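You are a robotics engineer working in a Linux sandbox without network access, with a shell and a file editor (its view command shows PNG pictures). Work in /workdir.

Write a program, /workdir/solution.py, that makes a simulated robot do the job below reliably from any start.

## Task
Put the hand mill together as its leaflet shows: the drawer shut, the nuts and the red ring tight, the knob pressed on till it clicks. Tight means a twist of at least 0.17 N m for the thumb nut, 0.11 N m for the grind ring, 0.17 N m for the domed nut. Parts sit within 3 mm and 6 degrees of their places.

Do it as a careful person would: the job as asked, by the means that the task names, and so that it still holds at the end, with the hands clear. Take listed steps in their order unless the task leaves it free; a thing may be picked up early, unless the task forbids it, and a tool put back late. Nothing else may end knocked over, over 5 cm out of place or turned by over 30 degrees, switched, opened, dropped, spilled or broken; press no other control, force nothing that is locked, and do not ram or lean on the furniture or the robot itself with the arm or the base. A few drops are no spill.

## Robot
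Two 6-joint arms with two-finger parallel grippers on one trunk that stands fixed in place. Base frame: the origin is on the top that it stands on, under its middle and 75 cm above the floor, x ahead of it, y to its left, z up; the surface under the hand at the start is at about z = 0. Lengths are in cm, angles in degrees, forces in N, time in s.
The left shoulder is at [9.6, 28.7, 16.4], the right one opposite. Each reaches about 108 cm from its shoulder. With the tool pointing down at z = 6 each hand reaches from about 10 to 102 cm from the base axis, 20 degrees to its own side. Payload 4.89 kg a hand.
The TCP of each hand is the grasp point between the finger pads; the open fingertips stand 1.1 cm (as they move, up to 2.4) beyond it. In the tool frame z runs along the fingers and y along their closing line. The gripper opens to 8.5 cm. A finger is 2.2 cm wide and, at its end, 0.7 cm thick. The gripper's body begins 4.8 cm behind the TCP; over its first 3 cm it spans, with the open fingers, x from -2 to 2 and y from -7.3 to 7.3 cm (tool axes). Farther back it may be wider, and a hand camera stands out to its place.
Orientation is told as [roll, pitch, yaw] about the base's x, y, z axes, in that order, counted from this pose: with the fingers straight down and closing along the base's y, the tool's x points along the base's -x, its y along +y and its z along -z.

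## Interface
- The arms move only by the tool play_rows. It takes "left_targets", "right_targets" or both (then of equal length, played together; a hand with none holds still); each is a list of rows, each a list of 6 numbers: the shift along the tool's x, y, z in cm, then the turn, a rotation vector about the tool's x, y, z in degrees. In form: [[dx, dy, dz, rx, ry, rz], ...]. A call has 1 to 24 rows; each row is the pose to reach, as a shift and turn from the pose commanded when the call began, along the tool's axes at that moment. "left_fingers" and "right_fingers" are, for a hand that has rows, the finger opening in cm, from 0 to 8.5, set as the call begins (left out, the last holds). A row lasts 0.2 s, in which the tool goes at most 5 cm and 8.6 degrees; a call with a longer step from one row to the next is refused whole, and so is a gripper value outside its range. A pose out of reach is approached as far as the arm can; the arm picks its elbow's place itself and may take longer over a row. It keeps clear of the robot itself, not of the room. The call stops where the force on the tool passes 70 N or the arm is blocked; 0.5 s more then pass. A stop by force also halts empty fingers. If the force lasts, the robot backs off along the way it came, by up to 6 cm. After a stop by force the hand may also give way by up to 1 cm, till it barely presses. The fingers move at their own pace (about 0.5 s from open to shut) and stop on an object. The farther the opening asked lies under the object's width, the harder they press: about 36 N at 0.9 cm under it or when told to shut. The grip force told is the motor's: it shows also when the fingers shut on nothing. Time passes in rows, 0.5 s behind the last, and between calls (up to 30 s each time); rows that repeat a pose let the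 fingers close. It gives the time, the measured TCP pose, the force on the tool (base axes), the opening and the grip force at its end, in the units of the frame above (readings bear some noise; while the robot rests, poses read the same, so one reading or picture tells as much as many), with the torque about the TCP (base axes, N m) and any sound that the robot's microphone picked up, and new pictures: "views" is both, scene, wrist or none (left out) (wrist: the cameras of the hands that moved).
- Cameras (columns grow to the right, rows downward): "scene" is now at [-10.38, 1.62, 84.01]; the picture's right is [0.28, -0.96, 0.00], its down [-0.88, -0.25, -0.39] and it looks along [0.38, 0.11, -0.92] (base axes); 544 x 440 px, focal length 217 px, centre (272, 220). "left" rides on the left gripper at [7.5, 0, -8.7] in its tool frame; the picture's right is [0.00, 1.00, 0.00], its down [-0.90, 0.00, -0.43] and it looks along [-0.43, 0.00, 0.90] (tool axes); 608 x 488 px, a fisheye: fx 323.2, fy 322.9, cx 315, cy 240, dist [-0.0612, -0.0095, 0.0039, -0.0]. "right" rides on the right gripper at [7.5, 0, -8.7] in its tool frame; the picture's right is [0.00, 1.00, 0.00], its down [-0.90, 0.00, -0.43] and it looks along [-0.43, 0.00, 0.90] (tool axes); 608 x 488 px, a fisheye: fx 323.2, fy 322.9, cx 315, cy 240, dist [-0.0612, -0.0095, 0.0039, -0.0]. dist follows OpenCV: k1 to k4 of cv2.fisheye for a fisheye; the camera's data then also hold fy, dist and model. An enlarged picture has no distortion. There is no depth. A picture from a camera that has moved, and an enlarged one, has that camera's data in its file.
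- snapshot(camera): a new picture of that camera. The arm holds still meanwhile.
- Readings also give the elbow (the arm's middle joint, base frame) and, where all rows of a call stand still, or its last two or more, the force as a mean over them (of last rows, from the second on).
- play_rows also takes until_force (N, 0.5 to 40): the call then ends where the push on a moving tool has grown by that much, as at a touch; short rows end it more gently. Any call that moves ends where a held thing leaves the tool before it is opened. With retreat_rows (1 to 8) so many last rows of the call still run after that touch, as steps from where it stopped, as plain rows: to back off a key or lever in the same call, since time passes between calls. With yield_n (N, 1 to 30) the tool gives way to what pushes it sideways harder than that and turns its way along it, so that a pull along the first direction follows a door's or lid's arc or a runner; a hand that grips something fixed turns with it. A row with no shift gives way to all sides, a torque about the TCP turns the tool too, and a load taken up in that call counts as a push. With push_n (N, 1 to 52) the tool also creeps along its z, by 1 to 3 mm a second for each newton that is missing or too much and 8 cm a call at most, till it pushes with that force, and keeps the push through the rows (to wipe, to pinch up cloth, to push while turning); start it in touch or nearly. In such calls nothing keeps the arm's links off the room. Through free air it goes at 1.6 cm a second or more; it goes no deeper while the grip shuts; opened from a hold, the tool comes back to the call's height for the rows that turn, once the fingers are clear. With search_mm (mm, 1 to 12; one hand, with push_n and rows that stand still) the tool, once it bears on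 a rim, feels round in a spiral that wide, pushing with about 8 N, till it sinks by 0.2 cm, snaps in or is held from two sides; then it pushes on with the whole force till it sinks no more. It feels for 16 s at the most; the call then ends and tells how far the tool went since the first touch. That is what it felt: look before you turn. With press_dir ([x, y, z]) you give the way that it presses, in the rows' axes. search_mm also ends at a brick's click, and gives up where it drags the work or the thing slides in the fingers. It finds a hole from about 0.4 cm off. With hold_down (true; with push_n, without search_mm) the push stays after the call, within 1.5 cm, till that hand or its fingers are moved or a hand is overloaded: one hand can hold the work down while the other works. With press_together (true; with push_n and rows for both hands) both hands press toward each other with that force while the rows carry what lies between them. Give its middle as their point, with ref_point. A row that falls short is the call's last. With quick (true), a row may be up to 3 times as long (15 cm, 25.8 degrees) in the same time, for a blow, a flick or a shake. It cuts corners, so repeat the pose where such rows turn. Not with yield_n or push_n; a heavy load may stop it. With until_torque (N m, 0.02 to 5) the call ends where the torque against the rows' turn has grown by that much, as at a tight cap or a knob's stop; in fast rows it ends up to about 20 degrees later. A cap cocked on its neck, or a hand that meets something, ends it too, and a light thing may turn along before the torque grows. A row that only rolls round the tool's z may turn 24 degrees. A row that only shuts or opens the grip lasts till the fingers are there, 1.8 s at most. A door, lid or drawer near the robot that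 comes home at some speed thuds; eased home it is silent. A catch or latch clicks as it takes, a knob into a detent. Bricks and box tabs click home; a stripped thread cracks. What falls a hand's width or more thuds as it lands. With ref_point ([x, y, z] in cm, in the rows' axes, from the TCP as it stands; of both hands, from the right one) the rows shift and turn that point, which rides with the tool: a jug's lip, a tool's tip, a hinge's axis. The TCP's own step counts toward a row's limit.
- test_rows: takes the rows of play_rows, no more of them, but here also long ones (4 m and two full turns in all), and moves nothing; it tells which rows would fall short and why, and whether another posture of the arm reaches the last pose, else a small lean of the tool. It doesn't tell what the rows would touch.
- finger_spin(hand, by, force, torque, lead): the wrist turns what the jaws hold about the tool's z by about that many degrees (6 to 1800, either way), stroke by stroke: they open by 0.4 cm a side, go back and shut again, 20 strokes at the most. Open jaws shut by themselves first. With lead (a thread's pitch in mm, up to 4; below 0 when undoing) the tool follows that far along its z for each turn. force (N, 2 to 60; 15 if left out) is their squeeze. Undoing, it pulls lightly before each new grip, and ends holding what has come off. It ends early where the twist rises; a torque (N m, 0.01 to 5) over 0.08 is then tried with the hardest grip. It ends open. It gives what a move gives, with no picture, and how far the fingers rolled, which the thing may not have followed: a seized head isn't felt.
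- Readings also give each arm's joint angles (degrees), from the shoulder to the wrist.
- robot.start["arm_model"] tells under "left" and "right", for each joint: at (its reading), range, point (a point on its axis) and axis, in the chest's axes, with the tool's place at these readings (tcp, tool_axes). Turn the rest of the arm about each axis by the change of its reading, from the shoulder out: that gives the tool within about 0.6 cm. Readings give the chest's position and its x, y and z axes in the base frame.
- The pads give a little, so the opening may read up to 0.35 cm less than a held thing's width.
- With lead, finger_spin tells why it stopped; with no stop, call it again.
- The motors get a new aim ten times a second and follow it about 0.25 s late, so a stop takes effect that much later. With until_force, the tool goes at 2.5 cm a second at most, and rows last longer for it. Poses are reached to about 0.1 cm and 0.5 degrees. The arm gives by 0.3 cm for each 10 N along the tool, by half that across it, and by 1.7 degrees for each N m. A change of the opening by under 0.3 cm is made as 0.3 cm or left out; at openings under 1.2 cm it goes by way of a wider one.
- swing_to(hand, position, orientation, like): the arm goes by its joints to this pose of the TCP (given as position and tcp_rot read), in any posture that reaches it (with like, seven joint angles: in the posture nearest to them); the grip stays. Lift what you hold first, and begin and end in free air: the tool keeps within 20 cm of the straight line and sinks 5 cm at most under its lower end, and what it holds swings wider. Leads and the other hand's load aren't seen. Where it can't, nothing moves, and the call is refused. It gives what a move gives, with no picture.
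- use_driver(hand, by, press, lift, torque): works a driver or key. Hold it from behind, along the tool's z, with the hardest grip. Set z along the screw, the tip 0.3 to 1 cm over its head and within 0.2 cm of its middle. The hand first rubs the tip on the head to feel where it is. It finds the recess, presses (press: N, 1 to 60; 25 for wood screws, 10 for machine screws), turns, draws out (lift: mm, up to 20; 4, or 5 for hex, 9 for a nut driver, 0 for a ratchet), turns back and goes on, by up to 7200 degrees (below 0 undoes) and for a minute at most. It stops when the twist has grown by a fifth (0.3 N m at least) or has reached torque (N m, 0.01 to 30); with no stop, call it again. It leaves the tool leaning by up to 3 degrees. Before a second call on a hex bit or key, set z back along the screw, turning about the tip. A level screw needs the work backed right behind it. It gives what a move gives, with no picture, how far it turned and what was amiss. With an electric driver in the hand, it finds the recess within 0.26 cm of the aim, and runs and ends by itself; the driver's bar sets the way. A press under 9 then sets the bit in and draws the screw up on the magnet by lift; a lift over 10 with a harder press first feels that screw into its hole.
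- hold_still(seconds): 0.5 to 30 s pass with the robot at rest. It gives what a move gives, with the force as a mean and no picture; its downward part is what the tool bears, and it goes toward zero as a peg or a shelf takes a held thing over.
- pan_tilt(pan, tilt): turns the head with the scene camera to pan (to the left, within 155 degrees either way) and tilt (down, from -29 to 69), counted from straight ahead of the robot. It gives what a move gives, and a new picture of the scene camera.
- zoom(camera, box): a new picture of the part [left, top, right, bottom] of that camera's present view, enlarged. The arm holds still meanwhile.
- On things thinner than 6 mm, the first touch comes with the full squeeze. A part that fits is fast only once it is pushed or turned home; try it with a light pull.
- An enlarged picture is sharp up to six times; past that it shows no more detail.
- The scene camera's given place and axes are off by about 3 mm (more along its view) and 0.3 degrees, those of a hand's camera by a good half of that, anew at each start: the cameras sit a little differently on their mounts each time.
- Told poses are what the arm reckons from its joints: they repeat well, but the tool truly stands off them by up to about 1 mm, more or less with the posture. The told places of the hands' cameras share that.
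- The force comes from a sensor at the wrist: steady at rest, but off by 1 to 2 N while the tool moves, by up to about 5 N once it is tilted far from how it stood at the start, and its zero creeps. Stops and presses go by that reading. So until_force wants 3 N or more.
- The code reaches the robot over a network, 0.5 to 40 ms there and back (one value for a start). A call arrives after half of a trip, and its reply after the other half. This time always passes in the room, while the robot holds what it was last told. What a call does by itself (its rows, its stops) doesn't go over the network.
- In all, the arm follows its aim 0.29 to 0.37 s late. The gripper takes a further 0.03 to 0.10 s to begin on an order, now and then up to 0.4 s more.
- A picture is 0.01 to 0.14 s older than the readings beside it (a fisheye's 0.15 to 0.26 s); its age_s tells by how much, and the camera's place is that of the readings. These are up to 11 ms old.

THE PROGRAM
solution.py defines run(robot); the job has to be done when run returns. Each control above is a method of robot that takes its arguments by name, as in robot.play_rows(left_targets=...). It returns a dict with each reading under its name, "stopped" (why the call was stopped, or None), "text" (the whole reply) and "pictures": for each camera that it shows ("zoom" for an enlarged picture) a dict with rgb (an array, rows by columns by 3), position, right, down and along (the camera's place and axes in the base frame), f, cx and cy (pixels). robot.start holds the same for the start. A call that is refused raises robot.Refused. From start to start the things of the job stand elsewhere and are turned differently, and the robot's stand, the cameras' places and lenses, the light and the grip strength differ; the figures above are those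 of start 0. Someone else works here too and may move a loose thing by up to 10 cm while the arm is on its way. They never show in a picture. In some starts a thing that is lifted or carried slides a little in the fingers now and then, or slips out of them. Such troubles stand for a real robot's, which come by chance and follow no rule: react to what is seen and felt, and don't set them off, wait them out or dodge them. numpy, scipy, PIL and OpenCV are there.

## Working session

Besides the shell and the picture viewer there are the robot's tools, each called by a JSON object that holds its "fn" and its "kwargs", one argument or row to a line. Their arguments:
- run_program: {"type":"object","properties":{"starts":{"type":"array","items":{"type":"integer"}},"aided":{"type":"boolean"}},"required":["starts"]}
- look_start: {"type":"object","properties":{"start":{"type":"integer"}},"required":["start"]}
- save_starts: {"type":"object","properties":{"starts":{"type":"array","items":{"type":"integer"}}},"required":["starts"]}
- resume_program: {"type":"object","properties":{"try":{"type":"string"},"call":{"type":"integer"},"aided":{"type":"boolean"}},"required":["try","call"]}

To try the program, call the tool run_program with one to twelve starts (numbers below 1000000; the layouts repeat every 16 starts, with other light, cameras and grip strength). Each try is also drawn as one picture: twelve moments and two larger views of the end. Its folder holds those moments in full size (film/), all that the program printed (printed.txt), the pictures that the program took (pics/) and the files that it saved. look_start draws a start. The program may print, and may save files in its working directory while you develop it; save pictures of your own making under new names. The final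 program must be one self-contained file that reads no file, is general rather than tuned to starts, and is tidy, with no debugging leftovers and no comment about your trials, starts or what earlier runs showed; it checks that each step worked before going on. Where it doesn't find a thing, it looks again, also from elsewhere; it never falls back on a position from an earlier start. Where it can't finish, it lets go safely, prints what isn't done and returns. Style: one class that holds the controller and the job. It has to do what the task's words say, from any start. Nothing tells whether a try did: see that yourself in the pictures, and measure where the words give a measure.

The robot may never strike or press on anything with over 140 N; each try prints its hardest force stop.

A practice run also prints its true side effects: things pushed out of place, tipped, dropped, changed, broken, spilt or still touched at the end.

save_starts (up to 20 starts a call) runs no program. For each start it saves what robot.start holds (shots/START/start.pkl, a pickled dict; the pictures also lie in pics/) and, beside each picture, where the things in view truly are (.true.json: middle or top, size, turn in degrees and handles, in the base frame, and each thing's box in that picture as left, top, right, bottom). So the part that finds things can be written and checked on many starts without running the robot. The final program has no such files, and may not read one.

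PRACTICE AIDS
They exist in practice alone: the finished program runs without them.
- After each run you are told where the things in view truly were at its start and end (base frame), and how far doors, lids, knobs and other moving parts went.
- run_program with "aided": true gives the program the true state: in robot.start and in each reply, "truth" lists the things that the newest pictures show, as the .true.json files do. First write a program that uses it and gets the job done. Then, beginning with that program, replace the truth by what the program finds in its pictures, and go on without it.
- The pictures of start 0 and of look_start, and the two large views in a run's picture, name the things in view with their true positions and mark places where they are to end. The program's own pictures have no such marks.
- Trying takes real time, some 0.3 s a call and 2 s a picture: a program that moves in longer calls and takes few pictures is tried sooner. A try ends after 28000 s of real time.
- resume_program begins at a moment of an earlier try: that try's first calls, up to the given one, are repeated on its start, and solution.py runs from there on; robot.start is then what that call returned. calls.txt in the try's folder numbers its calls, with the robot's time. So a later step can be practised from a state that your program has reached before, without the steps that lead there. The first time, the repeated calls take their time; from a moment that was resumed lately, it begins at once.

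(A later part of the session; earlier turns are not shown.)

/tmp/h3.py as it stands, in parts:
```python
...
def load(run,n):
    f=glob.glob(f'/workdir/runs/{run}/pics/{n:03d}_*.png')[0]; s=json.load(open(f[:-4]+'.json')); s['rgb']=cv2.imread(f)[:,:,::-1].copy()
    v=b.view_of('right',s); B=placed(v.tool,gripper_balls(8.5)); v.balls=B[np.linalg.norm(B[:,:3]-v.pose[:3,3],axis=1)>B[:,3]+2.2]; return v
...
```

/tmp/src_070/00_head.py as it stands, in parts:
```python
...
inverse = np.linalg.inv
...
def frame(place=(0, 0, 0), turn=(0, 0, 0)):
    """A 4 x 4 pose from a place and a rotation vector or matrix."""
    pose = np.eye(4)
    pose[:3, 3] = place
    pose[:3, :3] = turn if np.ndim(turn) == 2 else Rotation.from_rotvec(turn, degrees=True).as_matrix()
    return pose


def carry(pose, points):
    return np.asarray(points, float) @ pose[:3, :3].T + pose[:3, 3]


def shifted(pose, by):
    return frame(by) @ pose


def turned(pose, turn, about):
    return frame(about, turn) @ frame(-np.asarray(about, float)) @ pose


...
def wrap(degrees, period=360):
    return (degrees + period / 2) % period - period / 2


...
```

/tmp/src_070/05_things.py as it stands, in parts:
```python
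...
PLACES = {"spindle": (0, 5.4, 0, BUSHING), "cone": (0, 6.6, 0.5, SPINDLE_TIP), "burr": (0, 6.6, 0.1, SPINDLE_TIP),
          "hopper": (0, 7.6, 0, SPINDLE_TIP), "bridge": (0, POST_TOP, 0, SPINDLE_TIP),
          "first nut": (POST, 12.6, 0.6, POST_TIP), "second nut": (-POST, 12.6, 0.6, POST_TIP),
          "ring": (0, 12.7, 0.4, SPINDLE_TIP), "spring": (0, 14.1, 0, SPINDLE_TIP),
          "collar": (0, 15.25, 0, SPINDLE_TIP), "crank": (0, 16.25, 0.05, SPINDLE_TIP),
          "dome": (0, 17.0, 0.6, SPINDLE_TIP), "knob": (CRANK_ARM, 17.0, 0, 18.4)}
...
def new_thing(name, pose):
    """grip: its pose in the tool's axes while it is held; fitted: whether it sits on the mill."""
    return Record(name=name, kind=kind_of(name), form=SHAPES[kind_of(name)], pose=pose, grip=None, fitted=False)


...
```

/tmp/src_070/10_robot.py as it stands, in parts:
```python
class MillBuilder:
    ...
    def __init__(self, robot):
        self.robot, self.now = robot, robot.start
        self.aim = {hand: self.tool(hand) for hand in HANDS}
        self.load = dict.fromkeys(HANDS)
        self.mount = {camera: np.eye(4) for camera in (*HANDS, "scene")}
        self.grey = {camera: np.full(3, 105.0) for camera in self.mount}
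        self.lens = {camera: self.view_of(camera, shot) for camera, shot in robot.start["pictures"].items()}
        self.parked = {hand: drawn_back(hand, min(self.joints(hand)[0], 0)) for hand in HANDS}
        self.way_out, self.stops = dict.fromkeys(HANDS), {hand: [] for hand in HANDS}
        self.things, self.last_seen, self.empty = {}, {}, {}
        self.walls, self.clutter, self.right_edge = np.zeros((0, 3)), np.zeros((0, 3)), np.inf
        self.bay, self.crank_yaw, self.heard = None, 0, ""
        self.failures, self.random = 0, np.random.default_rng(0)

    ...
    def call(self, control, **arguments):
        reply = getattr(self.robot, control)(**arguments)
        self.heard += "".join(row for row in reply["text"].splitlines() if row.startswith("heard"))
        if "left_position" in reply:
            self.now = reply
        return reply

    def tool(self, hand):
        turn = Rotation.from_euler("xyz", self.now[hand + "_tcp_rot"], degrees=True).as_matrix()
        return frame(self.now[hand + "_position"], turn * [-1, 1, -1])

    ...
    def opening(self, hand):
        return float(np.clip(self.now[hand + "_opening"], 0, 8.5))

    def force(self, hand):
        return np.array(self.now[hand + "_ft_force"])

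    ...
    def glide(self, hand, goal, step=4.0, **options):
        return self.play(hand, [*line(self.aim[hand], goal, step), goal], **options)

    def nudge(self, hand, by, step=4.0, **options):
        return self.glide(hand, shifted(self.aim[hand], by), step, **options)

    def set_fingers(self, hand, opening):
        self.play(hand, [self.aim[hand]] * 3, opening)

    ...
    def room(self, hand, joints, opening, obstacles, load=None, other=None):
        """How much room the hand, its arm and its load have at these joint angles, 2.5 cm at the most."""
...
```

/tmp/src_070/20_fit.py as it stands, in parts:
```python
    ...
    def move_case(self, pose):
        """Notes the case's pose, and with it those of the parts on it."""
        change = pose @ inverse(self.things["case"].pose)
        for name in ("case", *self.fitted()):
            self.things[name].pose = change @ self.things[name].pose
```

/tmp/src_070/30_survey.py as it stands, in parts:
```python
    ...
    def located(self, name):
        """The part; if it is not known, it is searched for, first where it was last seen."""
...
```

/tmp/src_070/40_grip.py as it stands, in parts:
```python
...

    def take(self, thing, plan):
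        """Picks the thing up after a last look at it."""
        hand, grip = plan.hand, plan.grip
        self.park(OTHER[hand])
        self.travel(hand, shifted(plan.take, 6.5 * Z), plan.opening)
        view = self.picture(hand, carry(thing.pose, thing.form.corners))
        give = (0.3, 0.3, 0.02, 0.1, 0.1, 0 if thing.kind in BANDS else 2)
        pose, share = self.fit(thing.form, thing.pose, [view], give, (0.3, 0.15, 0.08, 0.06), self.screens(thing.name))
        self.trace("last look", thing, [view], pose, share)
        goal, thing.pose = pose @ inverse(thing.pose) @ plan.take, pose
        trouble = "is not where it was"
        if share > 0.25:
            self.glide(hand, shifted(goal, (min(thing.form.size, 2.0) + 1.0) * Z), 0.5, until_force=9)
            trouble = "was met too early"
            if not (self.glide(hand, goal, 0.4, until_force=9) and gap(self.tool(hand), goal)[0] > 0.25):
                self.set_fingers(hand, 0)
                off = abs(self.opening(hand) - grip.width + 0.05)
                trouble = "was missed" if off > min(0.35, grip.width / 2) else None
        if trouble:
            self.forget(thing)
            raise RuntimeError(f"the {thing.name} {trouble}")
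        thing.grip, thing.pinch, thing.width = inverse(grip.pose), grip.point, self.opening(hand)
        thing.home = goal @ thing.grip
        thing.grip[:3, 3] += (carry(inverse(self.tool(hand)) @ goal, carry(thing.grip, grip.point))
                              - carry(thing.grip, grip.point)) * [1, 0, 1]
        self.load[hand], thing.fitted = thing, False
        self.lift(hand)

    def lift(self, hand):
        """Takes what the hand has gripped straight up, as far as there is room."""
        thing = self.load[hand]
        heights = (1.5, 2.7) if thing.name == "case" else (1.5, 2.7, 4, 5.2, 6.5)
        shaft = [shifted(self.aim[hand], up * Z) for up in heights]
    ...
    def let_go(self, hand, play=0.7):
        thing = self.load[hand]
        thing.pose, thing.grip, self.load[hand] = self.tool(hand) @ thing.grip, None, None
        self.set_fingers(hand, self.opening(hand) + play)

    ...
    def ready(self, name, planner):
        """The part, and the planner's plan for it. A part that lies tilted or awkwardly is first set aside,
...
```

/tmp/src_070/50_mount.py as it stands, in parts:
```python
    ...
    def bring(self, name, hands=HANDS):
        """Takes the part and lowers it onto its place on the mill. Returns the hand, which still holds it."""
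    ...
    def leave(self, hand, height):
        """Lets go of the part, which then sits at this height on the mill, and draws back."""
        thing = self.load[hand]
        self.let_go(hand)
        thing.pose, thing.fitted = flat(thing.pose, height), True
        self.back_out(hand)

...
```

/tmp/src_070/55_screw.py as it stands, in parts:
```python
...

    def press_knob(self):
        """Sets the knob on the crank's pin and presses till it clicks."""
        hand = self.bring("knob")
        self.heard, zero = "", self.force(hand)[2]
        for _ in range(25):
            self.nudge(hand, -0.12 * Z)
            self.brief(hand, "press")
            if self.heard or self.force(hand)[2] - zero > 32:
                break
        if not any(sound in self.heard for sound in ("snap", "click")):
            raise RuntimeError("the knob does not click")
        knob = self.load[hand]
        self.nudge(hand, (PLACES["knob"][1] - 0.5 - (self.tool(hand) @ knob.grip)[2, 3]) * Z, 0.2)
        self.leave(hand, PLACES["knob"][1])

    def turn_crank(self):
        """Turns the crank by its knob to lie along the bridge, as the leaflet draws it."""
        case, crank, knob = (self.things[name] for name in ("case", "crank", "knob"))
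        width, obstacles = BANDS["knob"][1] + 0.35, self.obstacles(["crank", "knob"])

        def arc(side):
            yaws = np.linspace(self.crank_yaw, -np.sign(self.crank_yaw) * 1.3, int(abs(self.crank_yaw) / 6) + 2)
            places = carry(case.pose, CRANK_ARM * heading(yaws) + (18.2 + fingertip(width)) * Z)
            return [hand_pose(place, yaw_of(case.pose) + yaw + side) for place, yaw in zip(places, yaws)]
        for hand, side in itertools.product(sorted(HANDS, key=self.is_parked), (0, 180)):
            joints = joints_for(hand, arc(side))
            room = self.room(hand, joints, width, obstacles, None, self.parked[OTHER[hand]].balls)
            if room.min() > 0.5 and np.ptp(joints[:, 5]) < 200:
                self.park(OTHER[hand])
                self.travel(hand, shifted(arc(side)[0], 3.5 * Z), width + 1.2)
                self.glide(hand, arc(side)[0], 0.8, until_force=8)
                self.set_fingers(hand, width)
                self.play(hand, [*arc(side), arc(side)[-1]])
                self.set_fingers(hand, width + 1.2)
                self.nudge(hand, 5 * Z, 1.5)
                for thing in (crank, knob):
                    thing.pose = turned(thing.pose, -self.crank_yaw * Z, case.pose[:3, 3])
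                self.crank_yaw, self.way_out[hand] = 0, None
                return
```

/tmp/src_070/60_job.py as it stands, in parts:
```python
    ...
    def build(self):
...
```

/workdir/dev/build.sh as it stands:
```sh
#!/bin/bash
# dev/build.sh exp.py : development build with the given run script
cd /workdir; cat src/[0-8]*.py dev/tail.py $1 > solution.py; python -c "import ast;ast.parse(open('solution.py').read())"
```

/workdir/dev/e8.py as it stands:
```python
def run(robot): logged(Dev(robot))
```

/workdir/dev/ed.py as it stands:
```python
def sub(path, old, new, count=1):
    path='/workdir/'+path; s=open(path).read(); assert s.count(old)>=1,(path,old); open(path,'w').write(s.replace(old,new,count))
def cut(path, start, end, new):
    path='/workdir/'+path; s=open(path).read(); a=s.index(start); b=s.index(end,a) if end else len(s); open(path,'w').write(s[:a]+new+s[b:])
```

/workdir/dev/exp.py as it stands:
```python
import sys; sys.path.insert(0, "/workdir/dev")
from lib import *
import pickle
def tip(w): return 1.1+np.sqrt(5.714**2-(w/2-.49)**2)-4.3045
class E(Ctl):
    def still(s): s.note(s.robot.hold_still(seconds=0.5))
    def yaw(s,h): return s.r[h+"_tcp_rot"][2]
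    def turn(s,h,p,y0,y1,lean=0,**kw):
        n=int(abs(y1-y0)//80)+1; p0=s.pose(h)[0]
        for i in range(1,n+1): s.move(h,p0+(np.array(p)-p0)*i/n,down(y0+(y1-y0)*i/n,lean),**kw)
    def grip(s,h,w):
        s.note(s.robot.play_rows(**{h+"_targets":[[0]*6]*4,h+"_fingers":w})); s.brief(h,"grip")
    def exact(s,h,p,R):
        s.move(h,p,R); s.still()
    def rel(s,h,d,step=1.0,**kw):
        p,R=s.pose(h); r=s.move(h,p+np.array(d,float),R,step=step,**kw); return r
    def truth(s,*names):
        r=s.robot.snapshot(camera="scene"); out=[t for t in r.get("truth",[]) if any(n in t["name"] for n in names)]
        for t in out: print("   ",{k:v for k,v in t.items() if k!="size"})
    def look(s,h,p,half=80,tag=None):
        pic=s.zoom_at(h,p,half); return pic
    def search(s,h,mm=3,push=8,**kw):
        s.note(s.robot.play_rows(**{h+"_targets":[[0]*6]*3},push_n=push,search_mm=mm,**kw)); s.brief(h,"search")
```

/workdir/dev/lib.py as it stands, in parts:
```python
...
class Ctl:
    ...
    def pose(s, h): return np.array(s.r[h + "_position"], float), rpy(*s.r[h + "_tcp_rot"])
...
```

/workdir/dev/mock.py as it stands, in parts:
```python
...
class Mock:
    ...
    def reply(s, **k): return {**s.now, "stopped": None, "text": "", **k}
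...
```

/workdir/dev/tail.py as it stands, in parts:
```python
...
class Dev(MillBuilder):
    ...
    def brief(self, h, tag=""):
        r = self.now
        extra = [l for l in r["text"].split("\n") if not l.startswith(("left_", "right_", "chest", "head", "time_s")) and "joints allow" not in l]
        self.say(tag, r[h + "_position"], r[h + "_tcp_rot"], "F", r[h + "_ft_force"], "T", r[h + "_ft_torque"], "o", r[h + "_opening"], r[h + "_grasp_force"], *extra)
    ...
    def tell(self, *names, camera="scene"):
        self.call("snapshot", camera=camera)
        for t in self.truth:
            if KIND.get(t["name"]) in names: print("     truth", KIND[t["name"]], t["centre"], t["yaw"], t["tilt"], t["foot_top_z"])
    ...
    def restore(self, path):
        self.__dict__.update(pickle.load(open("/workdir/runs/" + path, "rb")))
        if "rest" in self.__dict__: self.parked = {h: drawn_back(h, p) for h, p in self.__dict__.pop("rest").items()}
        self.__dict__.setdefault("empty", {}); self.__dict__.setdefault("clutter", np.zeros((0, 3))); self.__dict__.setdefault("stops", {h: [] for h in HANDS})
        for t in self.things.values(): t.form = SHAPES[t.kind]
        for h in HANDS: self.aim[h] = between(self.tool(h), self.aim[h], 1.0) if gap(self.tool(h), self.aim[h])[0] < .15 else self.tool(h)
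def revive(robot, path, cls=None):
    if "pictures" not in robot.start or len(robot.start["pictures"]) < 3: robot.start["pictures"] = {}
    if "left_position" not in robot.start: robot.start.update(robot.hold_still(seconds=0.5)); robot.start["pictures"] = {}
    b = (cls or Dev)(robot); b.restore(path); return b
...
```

```bash
cd /workdir; cut -c1-150 runs/072_start3004/printed.txt | head -32; cut -c1-170 runs/066_start181/log.txt | grep -A40 "lowered knob" | grep "press\|lowered\|NOTE"
```

```text
#1 1651s/4 lowered [26.75, 23.64, 19.39] [0.0, -0.2, -22.0] F [-2.2, -0.7, 2.0] T [0.04, -0.19, 0.0] o 2.72 43.0
#12 1662s/28 press [26.72, 23.51, 18.67] [0.0, -0.4, -22.0] F [-7.7, -4.7, 14.6] T [0.07, -0.15, 0.03] o 2.72 43.0
     truth spindle [32.9, 28.0, 11.8] -55.0 1 [5.4, 18.2]
     truth crank [29.8, 25.8, 16.7] -144.0 9 [14.9, 18.5]
     truth knob [26.7, 23.6, 17.5] -32.0 2 [15.9, 19.0]
#14 1663s/31 press [26.73, 23.49, 18.6] [0.0, -0.4, -22.0] F [-7.8, -4.9, 15.6] T [0.1, -0.15, 0.02] o 2.72 42.9
     truth spindle [32.9, 28.0, 11.8] -55.0 1 [5.4, 18.2]
     truth crank [29.8, 25.8, 16.7] -144.0 9 [14.9, 18.6]
     truth knob [26.7, 23.5, 17.4] -32.0 3 [15.8, 19.0]
#16 1664s/34 press [26.78, 23.43, 18.91] [0.1, -0.6, -21.9] F [-8.9, -5.1, 27.1] T [0.12, -0.21, 0.06] o 2.72 43.0
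     truth spindle [32.9, 28.0, 11.8] -54.0 1 [5.4, 18.2]
     truth crank [29.9, 25.7, 16.9] -144.0 5 [15.4, 18.5]
     truth knob [26.7, 23.5, 17.9] -32.0 2 [16.3, 19.4]
e: [0.1, -1.0, -0.2]
right_ft_torque: [0.18, 0.05, 0.0]
right_opening: 2.64
right_grasp_force: 0.1
right_joint angles: [-0.1, -10.1, 0.0, 84.0, 74.1, 89.8, -0.4]
right_elbow: [-1.41, -41.3, 58.2]
left joints allow a turn about the tool's z of: [160.0, -180.0]
chest position: [-0.0, 0.0, 16.4]
chest axes: [[1.0, 0.0, 0.0003], [0.0, 1.0, 0.0002], [-0.0003, -0.0002, 1.0]]
head pan, tilt: [15.1, 66.0]
#18 1666s/39 eased [26.78, 23.57, 19.01] [0.0, -0.3, -22.0] F [-2.3, -1.1, 3.2] T [0.06, -0.21, 0.02] o 2.72 42.8
     truth spindle [32.9, 28.0, 11.8] -55.0 1 [5.4, 18.2]
     truth crank [29.8, 25.8, 17.0] -145.0 5 [15.5, 18.5]
     truth knob [26.7, 23.6, 18.0] -32.0 2 [16.4, 19.5]
#20 1668s/42 open [26.79, 23.6, 19.06] [0.2, -0.5, -22.0] F [-0.6, -0.5, 4.4] T [0.04, -0.19, -0.03] o 3.68 0.5
     truth spindle [32.9, 28.0, 11.8] -55.0 1 [5.4, 18.2]
     truth crank [29.8, 25.9, 17.1] -145.0 3 [15.8, 18.5]
     truth knob [26.6, 23.7, 18.3] -32.0 3 [16.7, 19.9]
#23 1670s/47 pull [26.8, 23.61, 19.21] [-0.1, -0.1, -22.0] F [-1.6, -0.2, 0.3] T [0.01, -0.21, -0.01] o 2.72 44.4
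#712 1599s/1550 lowered knob 0.79 [31.98, 3.78, 20.88] [0.0, 0.0, 42.1] F [-1.7, 0.3, 1.4] T [-0.13, -0.04, 0.03] o 2.76 30.9
#714 1602s/1556 lowered knob -0.01 [31.95, 3.81, 20.08] [0.0, 0.1, 42.6] F [-1.2, 0.0, 1.9] T [-0.08, -0.04, 0.03] o 2.76 30.8
#715 1603s/1558 press [31.93, 3.79, 19.93] [0.0, 0.1, 42.6] F [-1.9, -1.0, 3.3] T [-0.03, -0.01, 0.0] o 2.76 30.6
#716 1604s/1560 press [31.96, 3.78, 19.85] [0.0, 0.1, 42.6] F [-3.0, -1.6, 4.4] T [-0.07, 0.04, -0.01] o 2.76 30.6
#717 1605s/1562 press [31.94, 3.78, 19.79] [0.0, 0.0, 42.6] F [-2.7, -1.4, 4.0] T [0.01, -0.07, 0.02] o 2.76 30.8
#718 1606s/1563 press [31.96, 3.78, 19.72] [0.0, 0.0, 42.6] F [-4.9, -2.4, 6.6] T [-0.06, -0.1, 0.02] o 2.76 30.9
#719 1607s/1565 press [31.91, 3.8, 19.66] [0.0, 0.1, 42.6] F [-5.0, -3.4, 7.2] T [-0.06, 0.0, 0.02] o 2.76 31.2
#720 1608s/1567 press [31.93, 3.8, 19.54] [0.0, 0.0, 42.6] F [-5.8, -3.6, 8.3] T [-0.05, -0.01, 0.02] o 2.76 31.0
#721 1610s/1569 press [31.93, 3.8, 19.51] [0.0, 0.0, 42.6] F [-6.3, -3.9, 8.7] T [-0.03, -0.07, 0.04] o 2.76 30.4
#722 1611s/1571 press [31.9, 3.77, 19.38] [0.0, 0.0, 42.6] F [-6.6, -4.0, 9.3] T [-0.05, -0.09, 0.04] o 2.76 30.9
#723 1612s/1573 press [31.91, 3.75, 19.31] [0.0, 0.1, 42.6] F [-7.7, -4.7, 10.7] T [-0.1, -0.1, 0.02] o 2.76 31.4
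#724 1613s/1574 press [31.87, 3.79, 19.26] [-0.1, 0.1, 42.6] F [-7.8, -5.9, 12.1] T [-0.06, -0.05, 0.01] o 2.76 30.7
#725 1614s/1576 press [31.83, 3.74, 19.14] [0.0, 0.1, 42.6] F [-8.1, -5.7, 12.9] T [-0.05, -0.06, 0.02] o 2.76 30.8
#726 1615s/1578 press [31.85, 3.72, 19.12] [-0.1, 0.1, 42.6] F [-9.0, -6.5, 14.0] T [-0.1, -0.03, 0.01] o 2.76 30.9
#727 1616s/1580 press [31.83, 3.74, 18.99] [-0.2, 0.1, 42.5] F [-8.0, -6.2, 16.0] T [-0.25, 0.0, -0.01] o 2.76 30.5
#728 1617s/1581 press [31.86, 3.68, 18.92] [-0.1, 0.1, 42.6] F [-8.5, -6.5, 16.8] T [-0.2, 0.08, 0.0] o 2.72 30.7
#729 1618s/1583 press [31.87, 3.7, 18.87] [-0.2, 0.2, 42.5] F [-8.7, -7.1, 17.5] T [-0.32, 0.11, -0.02] o 2.72 30.9
#730 1619s/1585 press [31.83, 3.72, 18.74] [-0.2, 0.2, 42.5] F [-8.6, -6.8, 18.7] T [-0.26, -0.01, -0.02] o 2.72 30.6
#731 1620s/1586 press [31.91, 3.72, 18.61] [-0.2, 0.1, 42.6] F [-7.7, -5.4, 18.7] T [-0.22, -0.03, 0.0] o 2.72 30.4
#732 1621s/1588 press [31.9, 3.77, 18.51] [0.0, -0.2, 42.5] F [-6.7, -5.4, 18.5] T [-0.18, -0.06, -0.02] o 2.67 30.3
#733 1622s/1590 press [31.92, 3.77, 18.44] [0.0, -0.2, 42.5] F [-6.8, -5.2, 19.6] T [-0.17, -0.07, -0.02] o 2.67 30.3
#734 1623s/1593 press [31.97, 3.77, 18.39] [0.0, -0.2, 42.5] F [-6.8, -5.3, 19.8] T [-0.17, -0.04, -0.01] o 2.67 31.2
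#735 1624s/1594 press [31.95, 3.74, 18.33] [0.0, -0.3, 42.5] F [-5.8, -4.3, 21.9] T [-0.2, -0.06, -0.01] o 2.67 30.8
  NOTE 736 heard: snap
#736 1625s/1596 press [31.98, 3.77, 18.05] [0.0, -0.3, 42.6] F [-6.4, -3.9, 21.4] T [-0.24, 0.02, 0.05] o 2.67 30.6 heard: snap
```

```bash
cd /workdir; python - <<'E'
import sys; sys.path.insert(0,'dev')
from ed import *
cut('src/55_screw.py','    def press_knob(self):','    def turn_crank','''    def clicked(self):
        return any(sound in self.heard for sound in ("snap", "click"))

    def press(self, hand, most):
        """Presses the held knob till it clicks or the force is reached, and eases off. As the crank sags
        under the push, the hand leans with it, so that the knob does not bind on its pin."""
        start, zero = self.aim[hand], self.force(hand)[2]
        knob = start @ self.load[hand].grip
        self.glide(hand, turned(start, 7 * self.things["crank"].pose[:3, 1], carry(knob, 0.6 * Z)), 0.2)
        for _ in range(25):
            self.brief(hand, "press")
            if self.clicked() or self.force(hand)[2] - zero > most:
                break
            self.nudge(hand, -0.12 * Z)
        self.glide(hand, shifted(start, (PLACES["knob"][1] - 0.5 - knob[2, 3]) * Z), 0.2)

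    def press_knob(self):
        """Sets the knob on the crank's pin and presses till it clicks, if need be harder and with a new grip.
        Once pressed, it is not lifted again: it might take the mill along."""
        if not self.located("knob").fitted:
            self.heard = ""
            hand = self.bring("knob")
            for most in (28, 36, 44):
                self.press(hand, most)
                if self.clicked():
                    break
                self.set_fingers(hand, self.opening(hand) + 0.8)
                self.set_fingers(hand, 0)
            self.leave(hand, PLACES["knob"][1])
        if not self.clicked():
            raise RuntimeError("the knob does not click")

''')
E
cat > dev/e17.py <<'E'

def run(robot):
    robot.start["pictures"] = {}
    b = Dev(robot); h = "left"
    b.things["crank"] = new_thing("crank", frame((32.9, 28, 16.25), -145 * Z))
    knob = b.things["knob"] = b.load[h] = new_thing("knob", np.eye(4)); knob.grip = inverse(b.tool(h)) @ frame((26.79, 23.69, 19.22)); knob.width = 2.72
    b.nudge(h, -2.6 * Z, 0.2, until_force=4); b.brief(h, "lowered")
    b.call("hold_still", seconds=0.5)
    b.press(h, 28); b.brief(h, "eased"); b.tell("knob", "crank", camera="left")
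    b.let_go(h); b.nudge(h, 4 * Z, 1.2); b.tell("knob", "crank", camera="left")
E
dev/build.sh dev/e17.py
```

```text
(no output)
```

{"fn": "resume_program", "kwargs": {
  "try": "070_start3004",
  "call": 739,
  "aided": true
}}

```text
start 3004: the program ran to its end; ended at 1666 s after 15 calls; force stops 0; side effects: none; picture: runs/073_start3004/film.png
truly, at the start (base frame, cm): mill case middle [21.1, 30.3, 6.9], turned 144.0 degrees; grounds drawer middle [26.0, 51.2, 1.9], turned 108.0 degrees; mill spindle middle [40.3, 0.5, 6.8], turned -90.0 degrees; cone burr middle [48.0, 41.1, 0.9], turned 31.0 degrees; ring burr middle [46.6, 53.1, 0.9], turned -75.0 degrees; bean hopper middle [11.1, 61.5, 2.1], turned -113.0 degrees; bearing bridge middle [39.9, 61.2, 0.9], turned 174.0 degrees; mill spring middle [38.9, 25.6, 0.6], turned -156.0 degrees; spring collar middle [41.9, 39.8, 0.4], turned -175.0 degrees; mill crank middle [47.7, 21.9, 1.1], turned -71.0 degrees; thumb nut middle [32.0, 14.6, 2.1], turned 31.0 degrees; thumb nut middle [21.0, 1.3, 0.7], turned -41.0 degrees; grind ring middle [45.4, -3.8, 0.7], turned -21.0 degrees; domed nut middle [31.7, -3.3, 1.1], turned 169.0 degrees; crank knob middle [24.9, -4.2, 1.5], turned -83.0 degrees; mill parts board middle [34.8, 8.5, 1.1], turned -90.0 degrees
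truly, at the end (base frame, cm): mill case middle [32.9, 28.1, 6.9], turned 172.0 degrees; mill spindle middle [32.9, 28.0, 11.8], turned -55.0 degrees; cone burr middle [32.9, 28.0, 7.5], turned -45.0 degrees; ring burr middle [33.0, 28.0, 7.5], turned -143.0 degrees; bean hopper middle [32.9, 28.0, 9.7], turned -156.0 degrees; bearing bridge middle [33.0, 28.0, 12.7], turned 172.0 degrees; mill spring middle [33.0, 28.0, 14.7], turned -129.0 degrees; spring collar middle [32.9, 28.0, 15.7], turned 177.0 degrees; mill crank middle [29.9, 25.8, 17.2], turned -145.0 degrees; thumb nut middle [38.2, 27.3, 13.3], turned 39.0 degrees; thumb nut middle [27.7, 28.8, 13.3], turned -105.0 degrees; grind ring middle [33.0, 28.0, 13.4], turned 6.0 degrees; domed nut middle [32.9, 27.9, 17.9], turned -83.0 degrees; crank knob middle [26.7, 23.6, 18.3], turned -32.0 degrees; mill parts board middle [34.8, 8.5, 1.1], turned -90.0 degrees; dispenser tap leaflet middle [64.2, -30.0, 13.3], turned -90.0 degrees
#1 1651s/4 lowered [26.75, 23.64, 19.39] [0.0, -0.2, -22.0] F [-2.2, -0.7, 2.0] T [0.04, -0.19, 0.0] o 2.72 43.0
#3 1653s/9 press [26.53, 23.56, 19.32] [5.7, -3.9, -22.1] F [-1.5, -0.1, 1.5] T [-0.03, -0.08, 0.0] o 2.72 43.0
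#4 1654s/11 press [26.53, 23.53, 19.24] [5.7, -4.0, -22.1] F [-1.4, 0.2, 2.1] T [-0.05, -0.15, 0.0] o 2.72 42.8
#5 1655s/13 press [26.51, 23.52, 19.14] [5.7, -4.0, -22.1] F [-1.5, 0.0, 3.6] T [-0.06, -0.12, 0.0] o 2.72 42.9
#6 1656s/16 press [26.54, 23.48, 19.08] [5.7, -4.1, -22.1] F [-1.9, 0.1, 4.0] T [-0.06, -0.14, 0.0] o 2.72 43.1
#7 1657s/18 press [26.55, 23.46, 19.04] [5.7, -4.1, -22.1] F [-1.9, 0.1, 4.8] T [-0.07, -0.13, 0.0] o 2.72 42.8
#8 1658s/20 press [26.52, 23.45, 18.95] [5.7, -4.1, -22.1] F [-3.0, -1.2, 6.1] T [-0.07, -0.12, 0.0] o 2.72 42.8
#9 1660s/22 press [26.52, 23.43, 18.85] [5.7, -4.2, -22.1] F [-3.0, -1.5, 6.9] T [-0.05, -0.13, 0.0] o 2.72 43.3
  NOTE 10 heard: snap
#10 1660s/24 press [26.56, 23.44, 18.81] [5.9, -4.3, -22.1] F [-3.4, -2.1, 7.8] T [0.04, -0.19, -0.02] o 2.72 43.4 heard: snap
#11 1662s/27 eased [26.77, 23.7, 19.18] [0.7, -0.2, -21.8] F [-3.0, -1.6, 5.0] T [0.27, -0.21, 0.04] o 2.72 43.4
     truth crank [29.9, 26.0, 17.0] -145.0 4 [15.6, 18.5]
     truth knob [26.7, 23.8, 18.0] -32.0 3 [16.4, 19.6]
     truth crank [29.9, 25.8, 17.2] -145.0 2 [16.0, 18.4]
     truth knob [26.7, 23.6, 18.3] -32.0 2 [16.8, 19.9]
```

```bash
cd /workdir; python - <<'E'
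import sys; sys.path.insert(0,'dev')
from ed import *
cut('src/55_screw.py','    def clicked(self):','    def turn_crank','''    def press(self, hand, most):
        """Presses the held knob till it clicks or the force is reached, and eases off. As the crank sags
        under the push, the hand leans with it, so that the knob does not bind on its pin."""
        start, zero = self.aim[hand], self.force(hand)[2]
        knob = start @ self.load[hand].grip
        self.glide(hand, turned(start, 7 * self.things["crank"].pose[:3, 1], carry(knob, 0.6 * Z)), 0.2)
        for _ in range(30):
            self.brief(hand, "press")
            if self.clicked or self.force(hand)[2] - zero > most:
                break
            self.nudge(hand, -0.12 * Z)
        self.glide(hand, shifted(start, (PLACES["knob"][1] - 0.4 - knob[2, 3]) * Z), 0.2)

    def press_knob(self):
        """Sets the knob on the crank's pin and presses till it clicks. Once it is on the pin it is not lifted,
        as it might take the mill along."""
        self.clicked = False
        if self.located("knob").fitted:
            hand = self.grasp(*self.ready("knob", self.plan_seat))
        else:
            hand = self.bring("knob")
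        self.press(hand, 28 + 3 * self.failures)
        self.leave(hand, PLACES["knob"][1])
        if not self.clicked:
            raise RuntimeError("the knob does not click")

''')
sub('src/10_robot.py','self.bay, self.crank_yaw, self.heard = None, 0, ""','self.bay, self.crank_yaw, self.clicked = None, 0, False')
sub('src/10_robot.py','''        self.heard += "".join(row for row in reply["text"].splitlines() if row.startswith("heard"))
''','''        heard = "".join(row for row in reply["text"].splitlines() if row.startswith("heard"))
        self.clicked |= "snap" in heard or "click" in heard
''')
sub('src/40_grip.py','''    def take(self, thing, plan):
        """Picks the thing up after a last look at it."""
''','''    def grasp(self, thing, plan):
        """Takes hold of the thing after a last look at it. Returns the hand."""
''')
sub('src/40_grip.py','''        self.load[hand], thing.fitted = thing, False
        self.lift(hand)

    def lift(self, hand):
        """Takes what the hand has gripped straight up, as far as there is room."""
        thing = self.load[hand]
''','''        self.load[hand], thing.fitted = thing, False
        return hand

    def take(self, thing, plan):
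        """Grasps the thing and lifts it straight up, as far as there is room."""
        hand = self.grasp(thing, plan)
''')
sub('dev/tail.py','self.__dict__.setdefault("empty", {});','self.__dict__.setdefault("empty", {}); self.__dict__.setdefault("clicked", False);')
E
grep -n "heard\|self.lift" src/*
cat > dev/e17.py <<'E'

def run(robot):
    b = revive(robot, "066_start188/state_17.pkl"); h = "left"
    b.move_case(frame((32.9, 28.0, 0), 172 * Z))
    b.things["crank"].pose = frame((32.9, 28, 16.25), -145 * Z); b.crank_yaw = wrap(-145 - 172)
    knob = b.things["knob"] = b.load[h] = new_thing("knob", np.eye(4)); knob.grip = inverse(b.tool(h)) @ frame((26.79, 23.69, 19.22)); knob.width = 2.72
    b.way_out[h] = b.aim[h][:3, 3] + Z
    b.nudge(h, -2.6 * Z, 0.2, until_force=4); b.brief(h, "lowered")
    b.call("hold_still", seconds=0.5)
    b.press(h, 2); b.leave(h, 17.0); b.tell("knob", "crank", camera="left")
    b.first = 17; b.build()
E
dev/build.sh dev/e17.py
```

```text
src/10_robot.py:25:        heard = "".join(row for row in reply["text"].splitlines() if row.startswith("heard"))
src/10_robot.py:26:        self.clicked |= "snap" in heard or "click" in heard
```

{"fn": "resume_program", "kwargs": {
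  "try": "070_start3004",
  "call": 739,
  "aided": true
}}

```text
start 3004: the program ran to its end; ended at 1743 s after 53 calls; force stops 0; side effects: none; picture: runs/074_start3004/film.png
truly, at the start (base frame, cm): mill case middle [21.1, 30.3, 6.9], turned 144.0 degrees; grounds drawer middle [26.0, 51.2, 1.9], turned 108.0 degrees; mill spindle middle [40.3, 0.5, 6.8], turned -90.0 degrees; cone burr middle [48.0, 41.1, 0.9], turned 31.0 degrees; ring burr middle [46.6, 53.1, 0.9], turned -75.0 degrees; bean hopper middle [11.1, 61.5, 2.1], turned -113.0 degrees; bearing bridge middle [39.9, 61.2, 0.9], turned 174.0 degrees; mill spring middle [38.9, 25.6, 0.6], turned -156.0 degrees; spring collar middle [41.9, 39.8, 0.4], turned -175.0 degrees; mill crank middle [47.7, 21.9, 1.1], turned -71.0 degrees; thumb nut middle [32.0, 14.6, 2.1], turned 31.0 degrees; thumb nut middle [21.0, 1.3, 0.7], turned -41.0 degrees; grind ring middle [45.4, -3.8, 0.7], turned -21.0 degrees; domed nut middle [31.7, -3.3, 1.1], turned 169.0 degrees; crank knob middle [24.9, -4.2, 1.5], turned -83.0 degrees; mill parts board middle [34.8, 8.5, 1.1], turned -90.0 degrees
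truly, at the end (base frame, cm): mill case middle [32.9, 28.1, 6.9], turned 172.0 degrees; grounds drawer middle [33.1, 29.3, 2.9], turned 172.0 degrees; mill spindle middle [32.9, 28.0, 11.8], turned -98.0 degrees; cone burr middle [32.9, 28.0, 7.5], turned -88.0 degrees; ring burr middle [33.0, 28.0, 7.5], turned -143.0 degrees; bean hopper middle [32.9, 28.0, 9.7], turned -156.0 degrees; bearing bridge middle [33.0, 28.0, 12.7], turned 172.0 degrees; mill spring middle [32.9, 28.0, 14.7], turned -131.0 degrees; spring collar middle [32.9, 28.0, 15.7], turned 170.0 degrees; mill crank middle [29.2, 28.5, 17.2], turned 172.0 degrees; thumb nut middle [38.2, 27.3, 13.3], turned 39.0 degrees; thumb nut middle [27.7, 28.8, 13.3], turned -105.0 degrees; grind ring middle [33.0, 28.0, 13.4], turned 6.0 degrees; domed nut middle [32.9, 28.0, 17.9], turned -125.0 degrees; crank knob middle [25.4, 29.1, 18.3], turned -75.0 degrees; hand mill leaflet middle [64.1, 33.9, 13.3], turned -90.0 degrees
are 0.38 moved [-0.07 -0.19 -0.  ] [ 0. -0. -0.] | true err [-0.09  0.26 -0.1 ] yaw -32 tilt 2
#686 1678s/34 press [26.41, 23.2, 20.11] [-3.2, -6.2, 60.3] F [0.5, -2.6, -0.7] T [0.33, 0.18, 0.06] o 2.76 44.4
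#687 1678s/36 press [26.4, 23.21, 20.04] [-3.2, -6.2, 60.3] F [-0.3, -2.3, 0.0] T [0.29, 0.08, 0.04] o 2.76 44.0
#688 1680s/38 press [26.38, 23.16, 19.88] [-3.2, -6.2, 60.3] F [-0.8, -2.7, 0.7] T [0.31, 0.07, 0.03] o 2.76 44.0
#689 1681s/41 press [26.39, 23.26, 19.8] [-3.2, -6.2, 60.3] F [-1.8, -3.3, 1.3] T [0.27, 0.12, 0.05] o 2.76 44.0
#690 1682s/43 press [26.37, 23.22, 19.67] [-3.2, -6.2, 60.3] F [-1.0, -3.8, 2.0] T [0.37, 0.18, 0.07] o 2.76 43.1
#691 1683s/44 press [26.41, 23.21, 19.59] [-3.1, -6.2, 60.3] F [-1.6, -3.4, 3.1] T [0.25, 0.19, 0.05] o 2.76 44.6
#692 1684s/46 press [26.4, 23.19, 19.55] [-3.2, -6.3, 60.3] F [-0.9, -2.6, 3.3] T [0.26, 0.08, 0.05] o 2.76 44.1
#693 1685s/48 press [26.37, 23.28, 19.49] [-3.2, -6.3, 60.3] F [-1.7, -3.5, 4.8] T [0.31, 0.02, 0.05] o 2.76 42.7
#694 1686s/50 press [26.38, 23.27, 19.45] [-3.2, -6.3, 60.3] F [-3.2, -4.3, 6.0] T [0.3, 0.04, 0.06] o 2.76 43.9
#695 1687s/52 press [26.37, 23.26, 19.36] [-3.2, -6.3, 60.3] F [-3.7, -4.8, 7.3] T [0.31, 0.03, 0.05] o 2.76 43.8
  NOTE 696 heard: snap
#696 1688s/54 press [26.36, 23.26, 19.27] [-3.2, -6.3, 60.3] F [-4.2, -5.5, 8.1] T [0.33, 0.09, 0.05] o 2.76 43.6 heard: snap
#699 1694s/60 STEP 18 set the crank along the bridge
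#706 1711s/69 STEP 19 see that the drawer is shut
#711 1723s/74 mill case [32.75 27.78 -0.00 y171.9 t0.0] share 0.59 moved [-0.15 -0.22 -0.  ] [-0.    0.   -0.14] | true err [0.15 0.31 0.04] yaw 172 tilt 0
#711 1723s/74 tip spindle [32.75 27.78 5.40 y171.9 t0.0] share 0.00 moved [-0.   -0.   -0.01] [-0.11  0.12 -0.  ] | true err [0.15 0.22 0.  ] yaw -98 tilt 0
#712 1723s/75 drawer gap drawer [33.69 34.40 0.98 y171.9 t0.0] share 0.21 moved [ 0.91  6.34 -0.  ] [0. 0. 0.] | true err [-0.72 -5.99  0.03] yaw 172 tilt 0
trying again: there is no room to push the drawer
#718 1732s/79 mill case [32.75 28.12 -0.03 y171.1 t0.0] share 0.42 moved [ 0.    0.34 -0.03] [ 0.   -0.   -0.79] | true err [ 0.15 -0.02  0.07] yaw 172 tilt 0
#718 1732s/79 tip spindle [32.75 28.12 5.40 y171.1 t0.0] share 0.00 moved [0.   0.   0.03] [-0.  0. -0.] | true err [ 0.15 -0.12  0.  ] yaw -98 tilt 0
#719 1732s/80 drawer gap drawer [32.79 28.40 0.95 y171.1 t0.0] share 0.34 moved [-0.99 -6.32 -0.  ] [ 0. -0.  0.] | true err [0.17 0.01 0.06] yaw 172 tilt 0
The hand mill is put together.
```

```bash
cd /workdir; rm -rf runs/0[0-4]*/dbg runs/05[0-5]*/dbg; df -h /workdir | tail -1; rm -rf /tmp/src_075; cp -r src /tmp/src_075; dev/build.sh dev/e8.py
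```

```text
/dev/vda        252G   47G   35G  58% /
```

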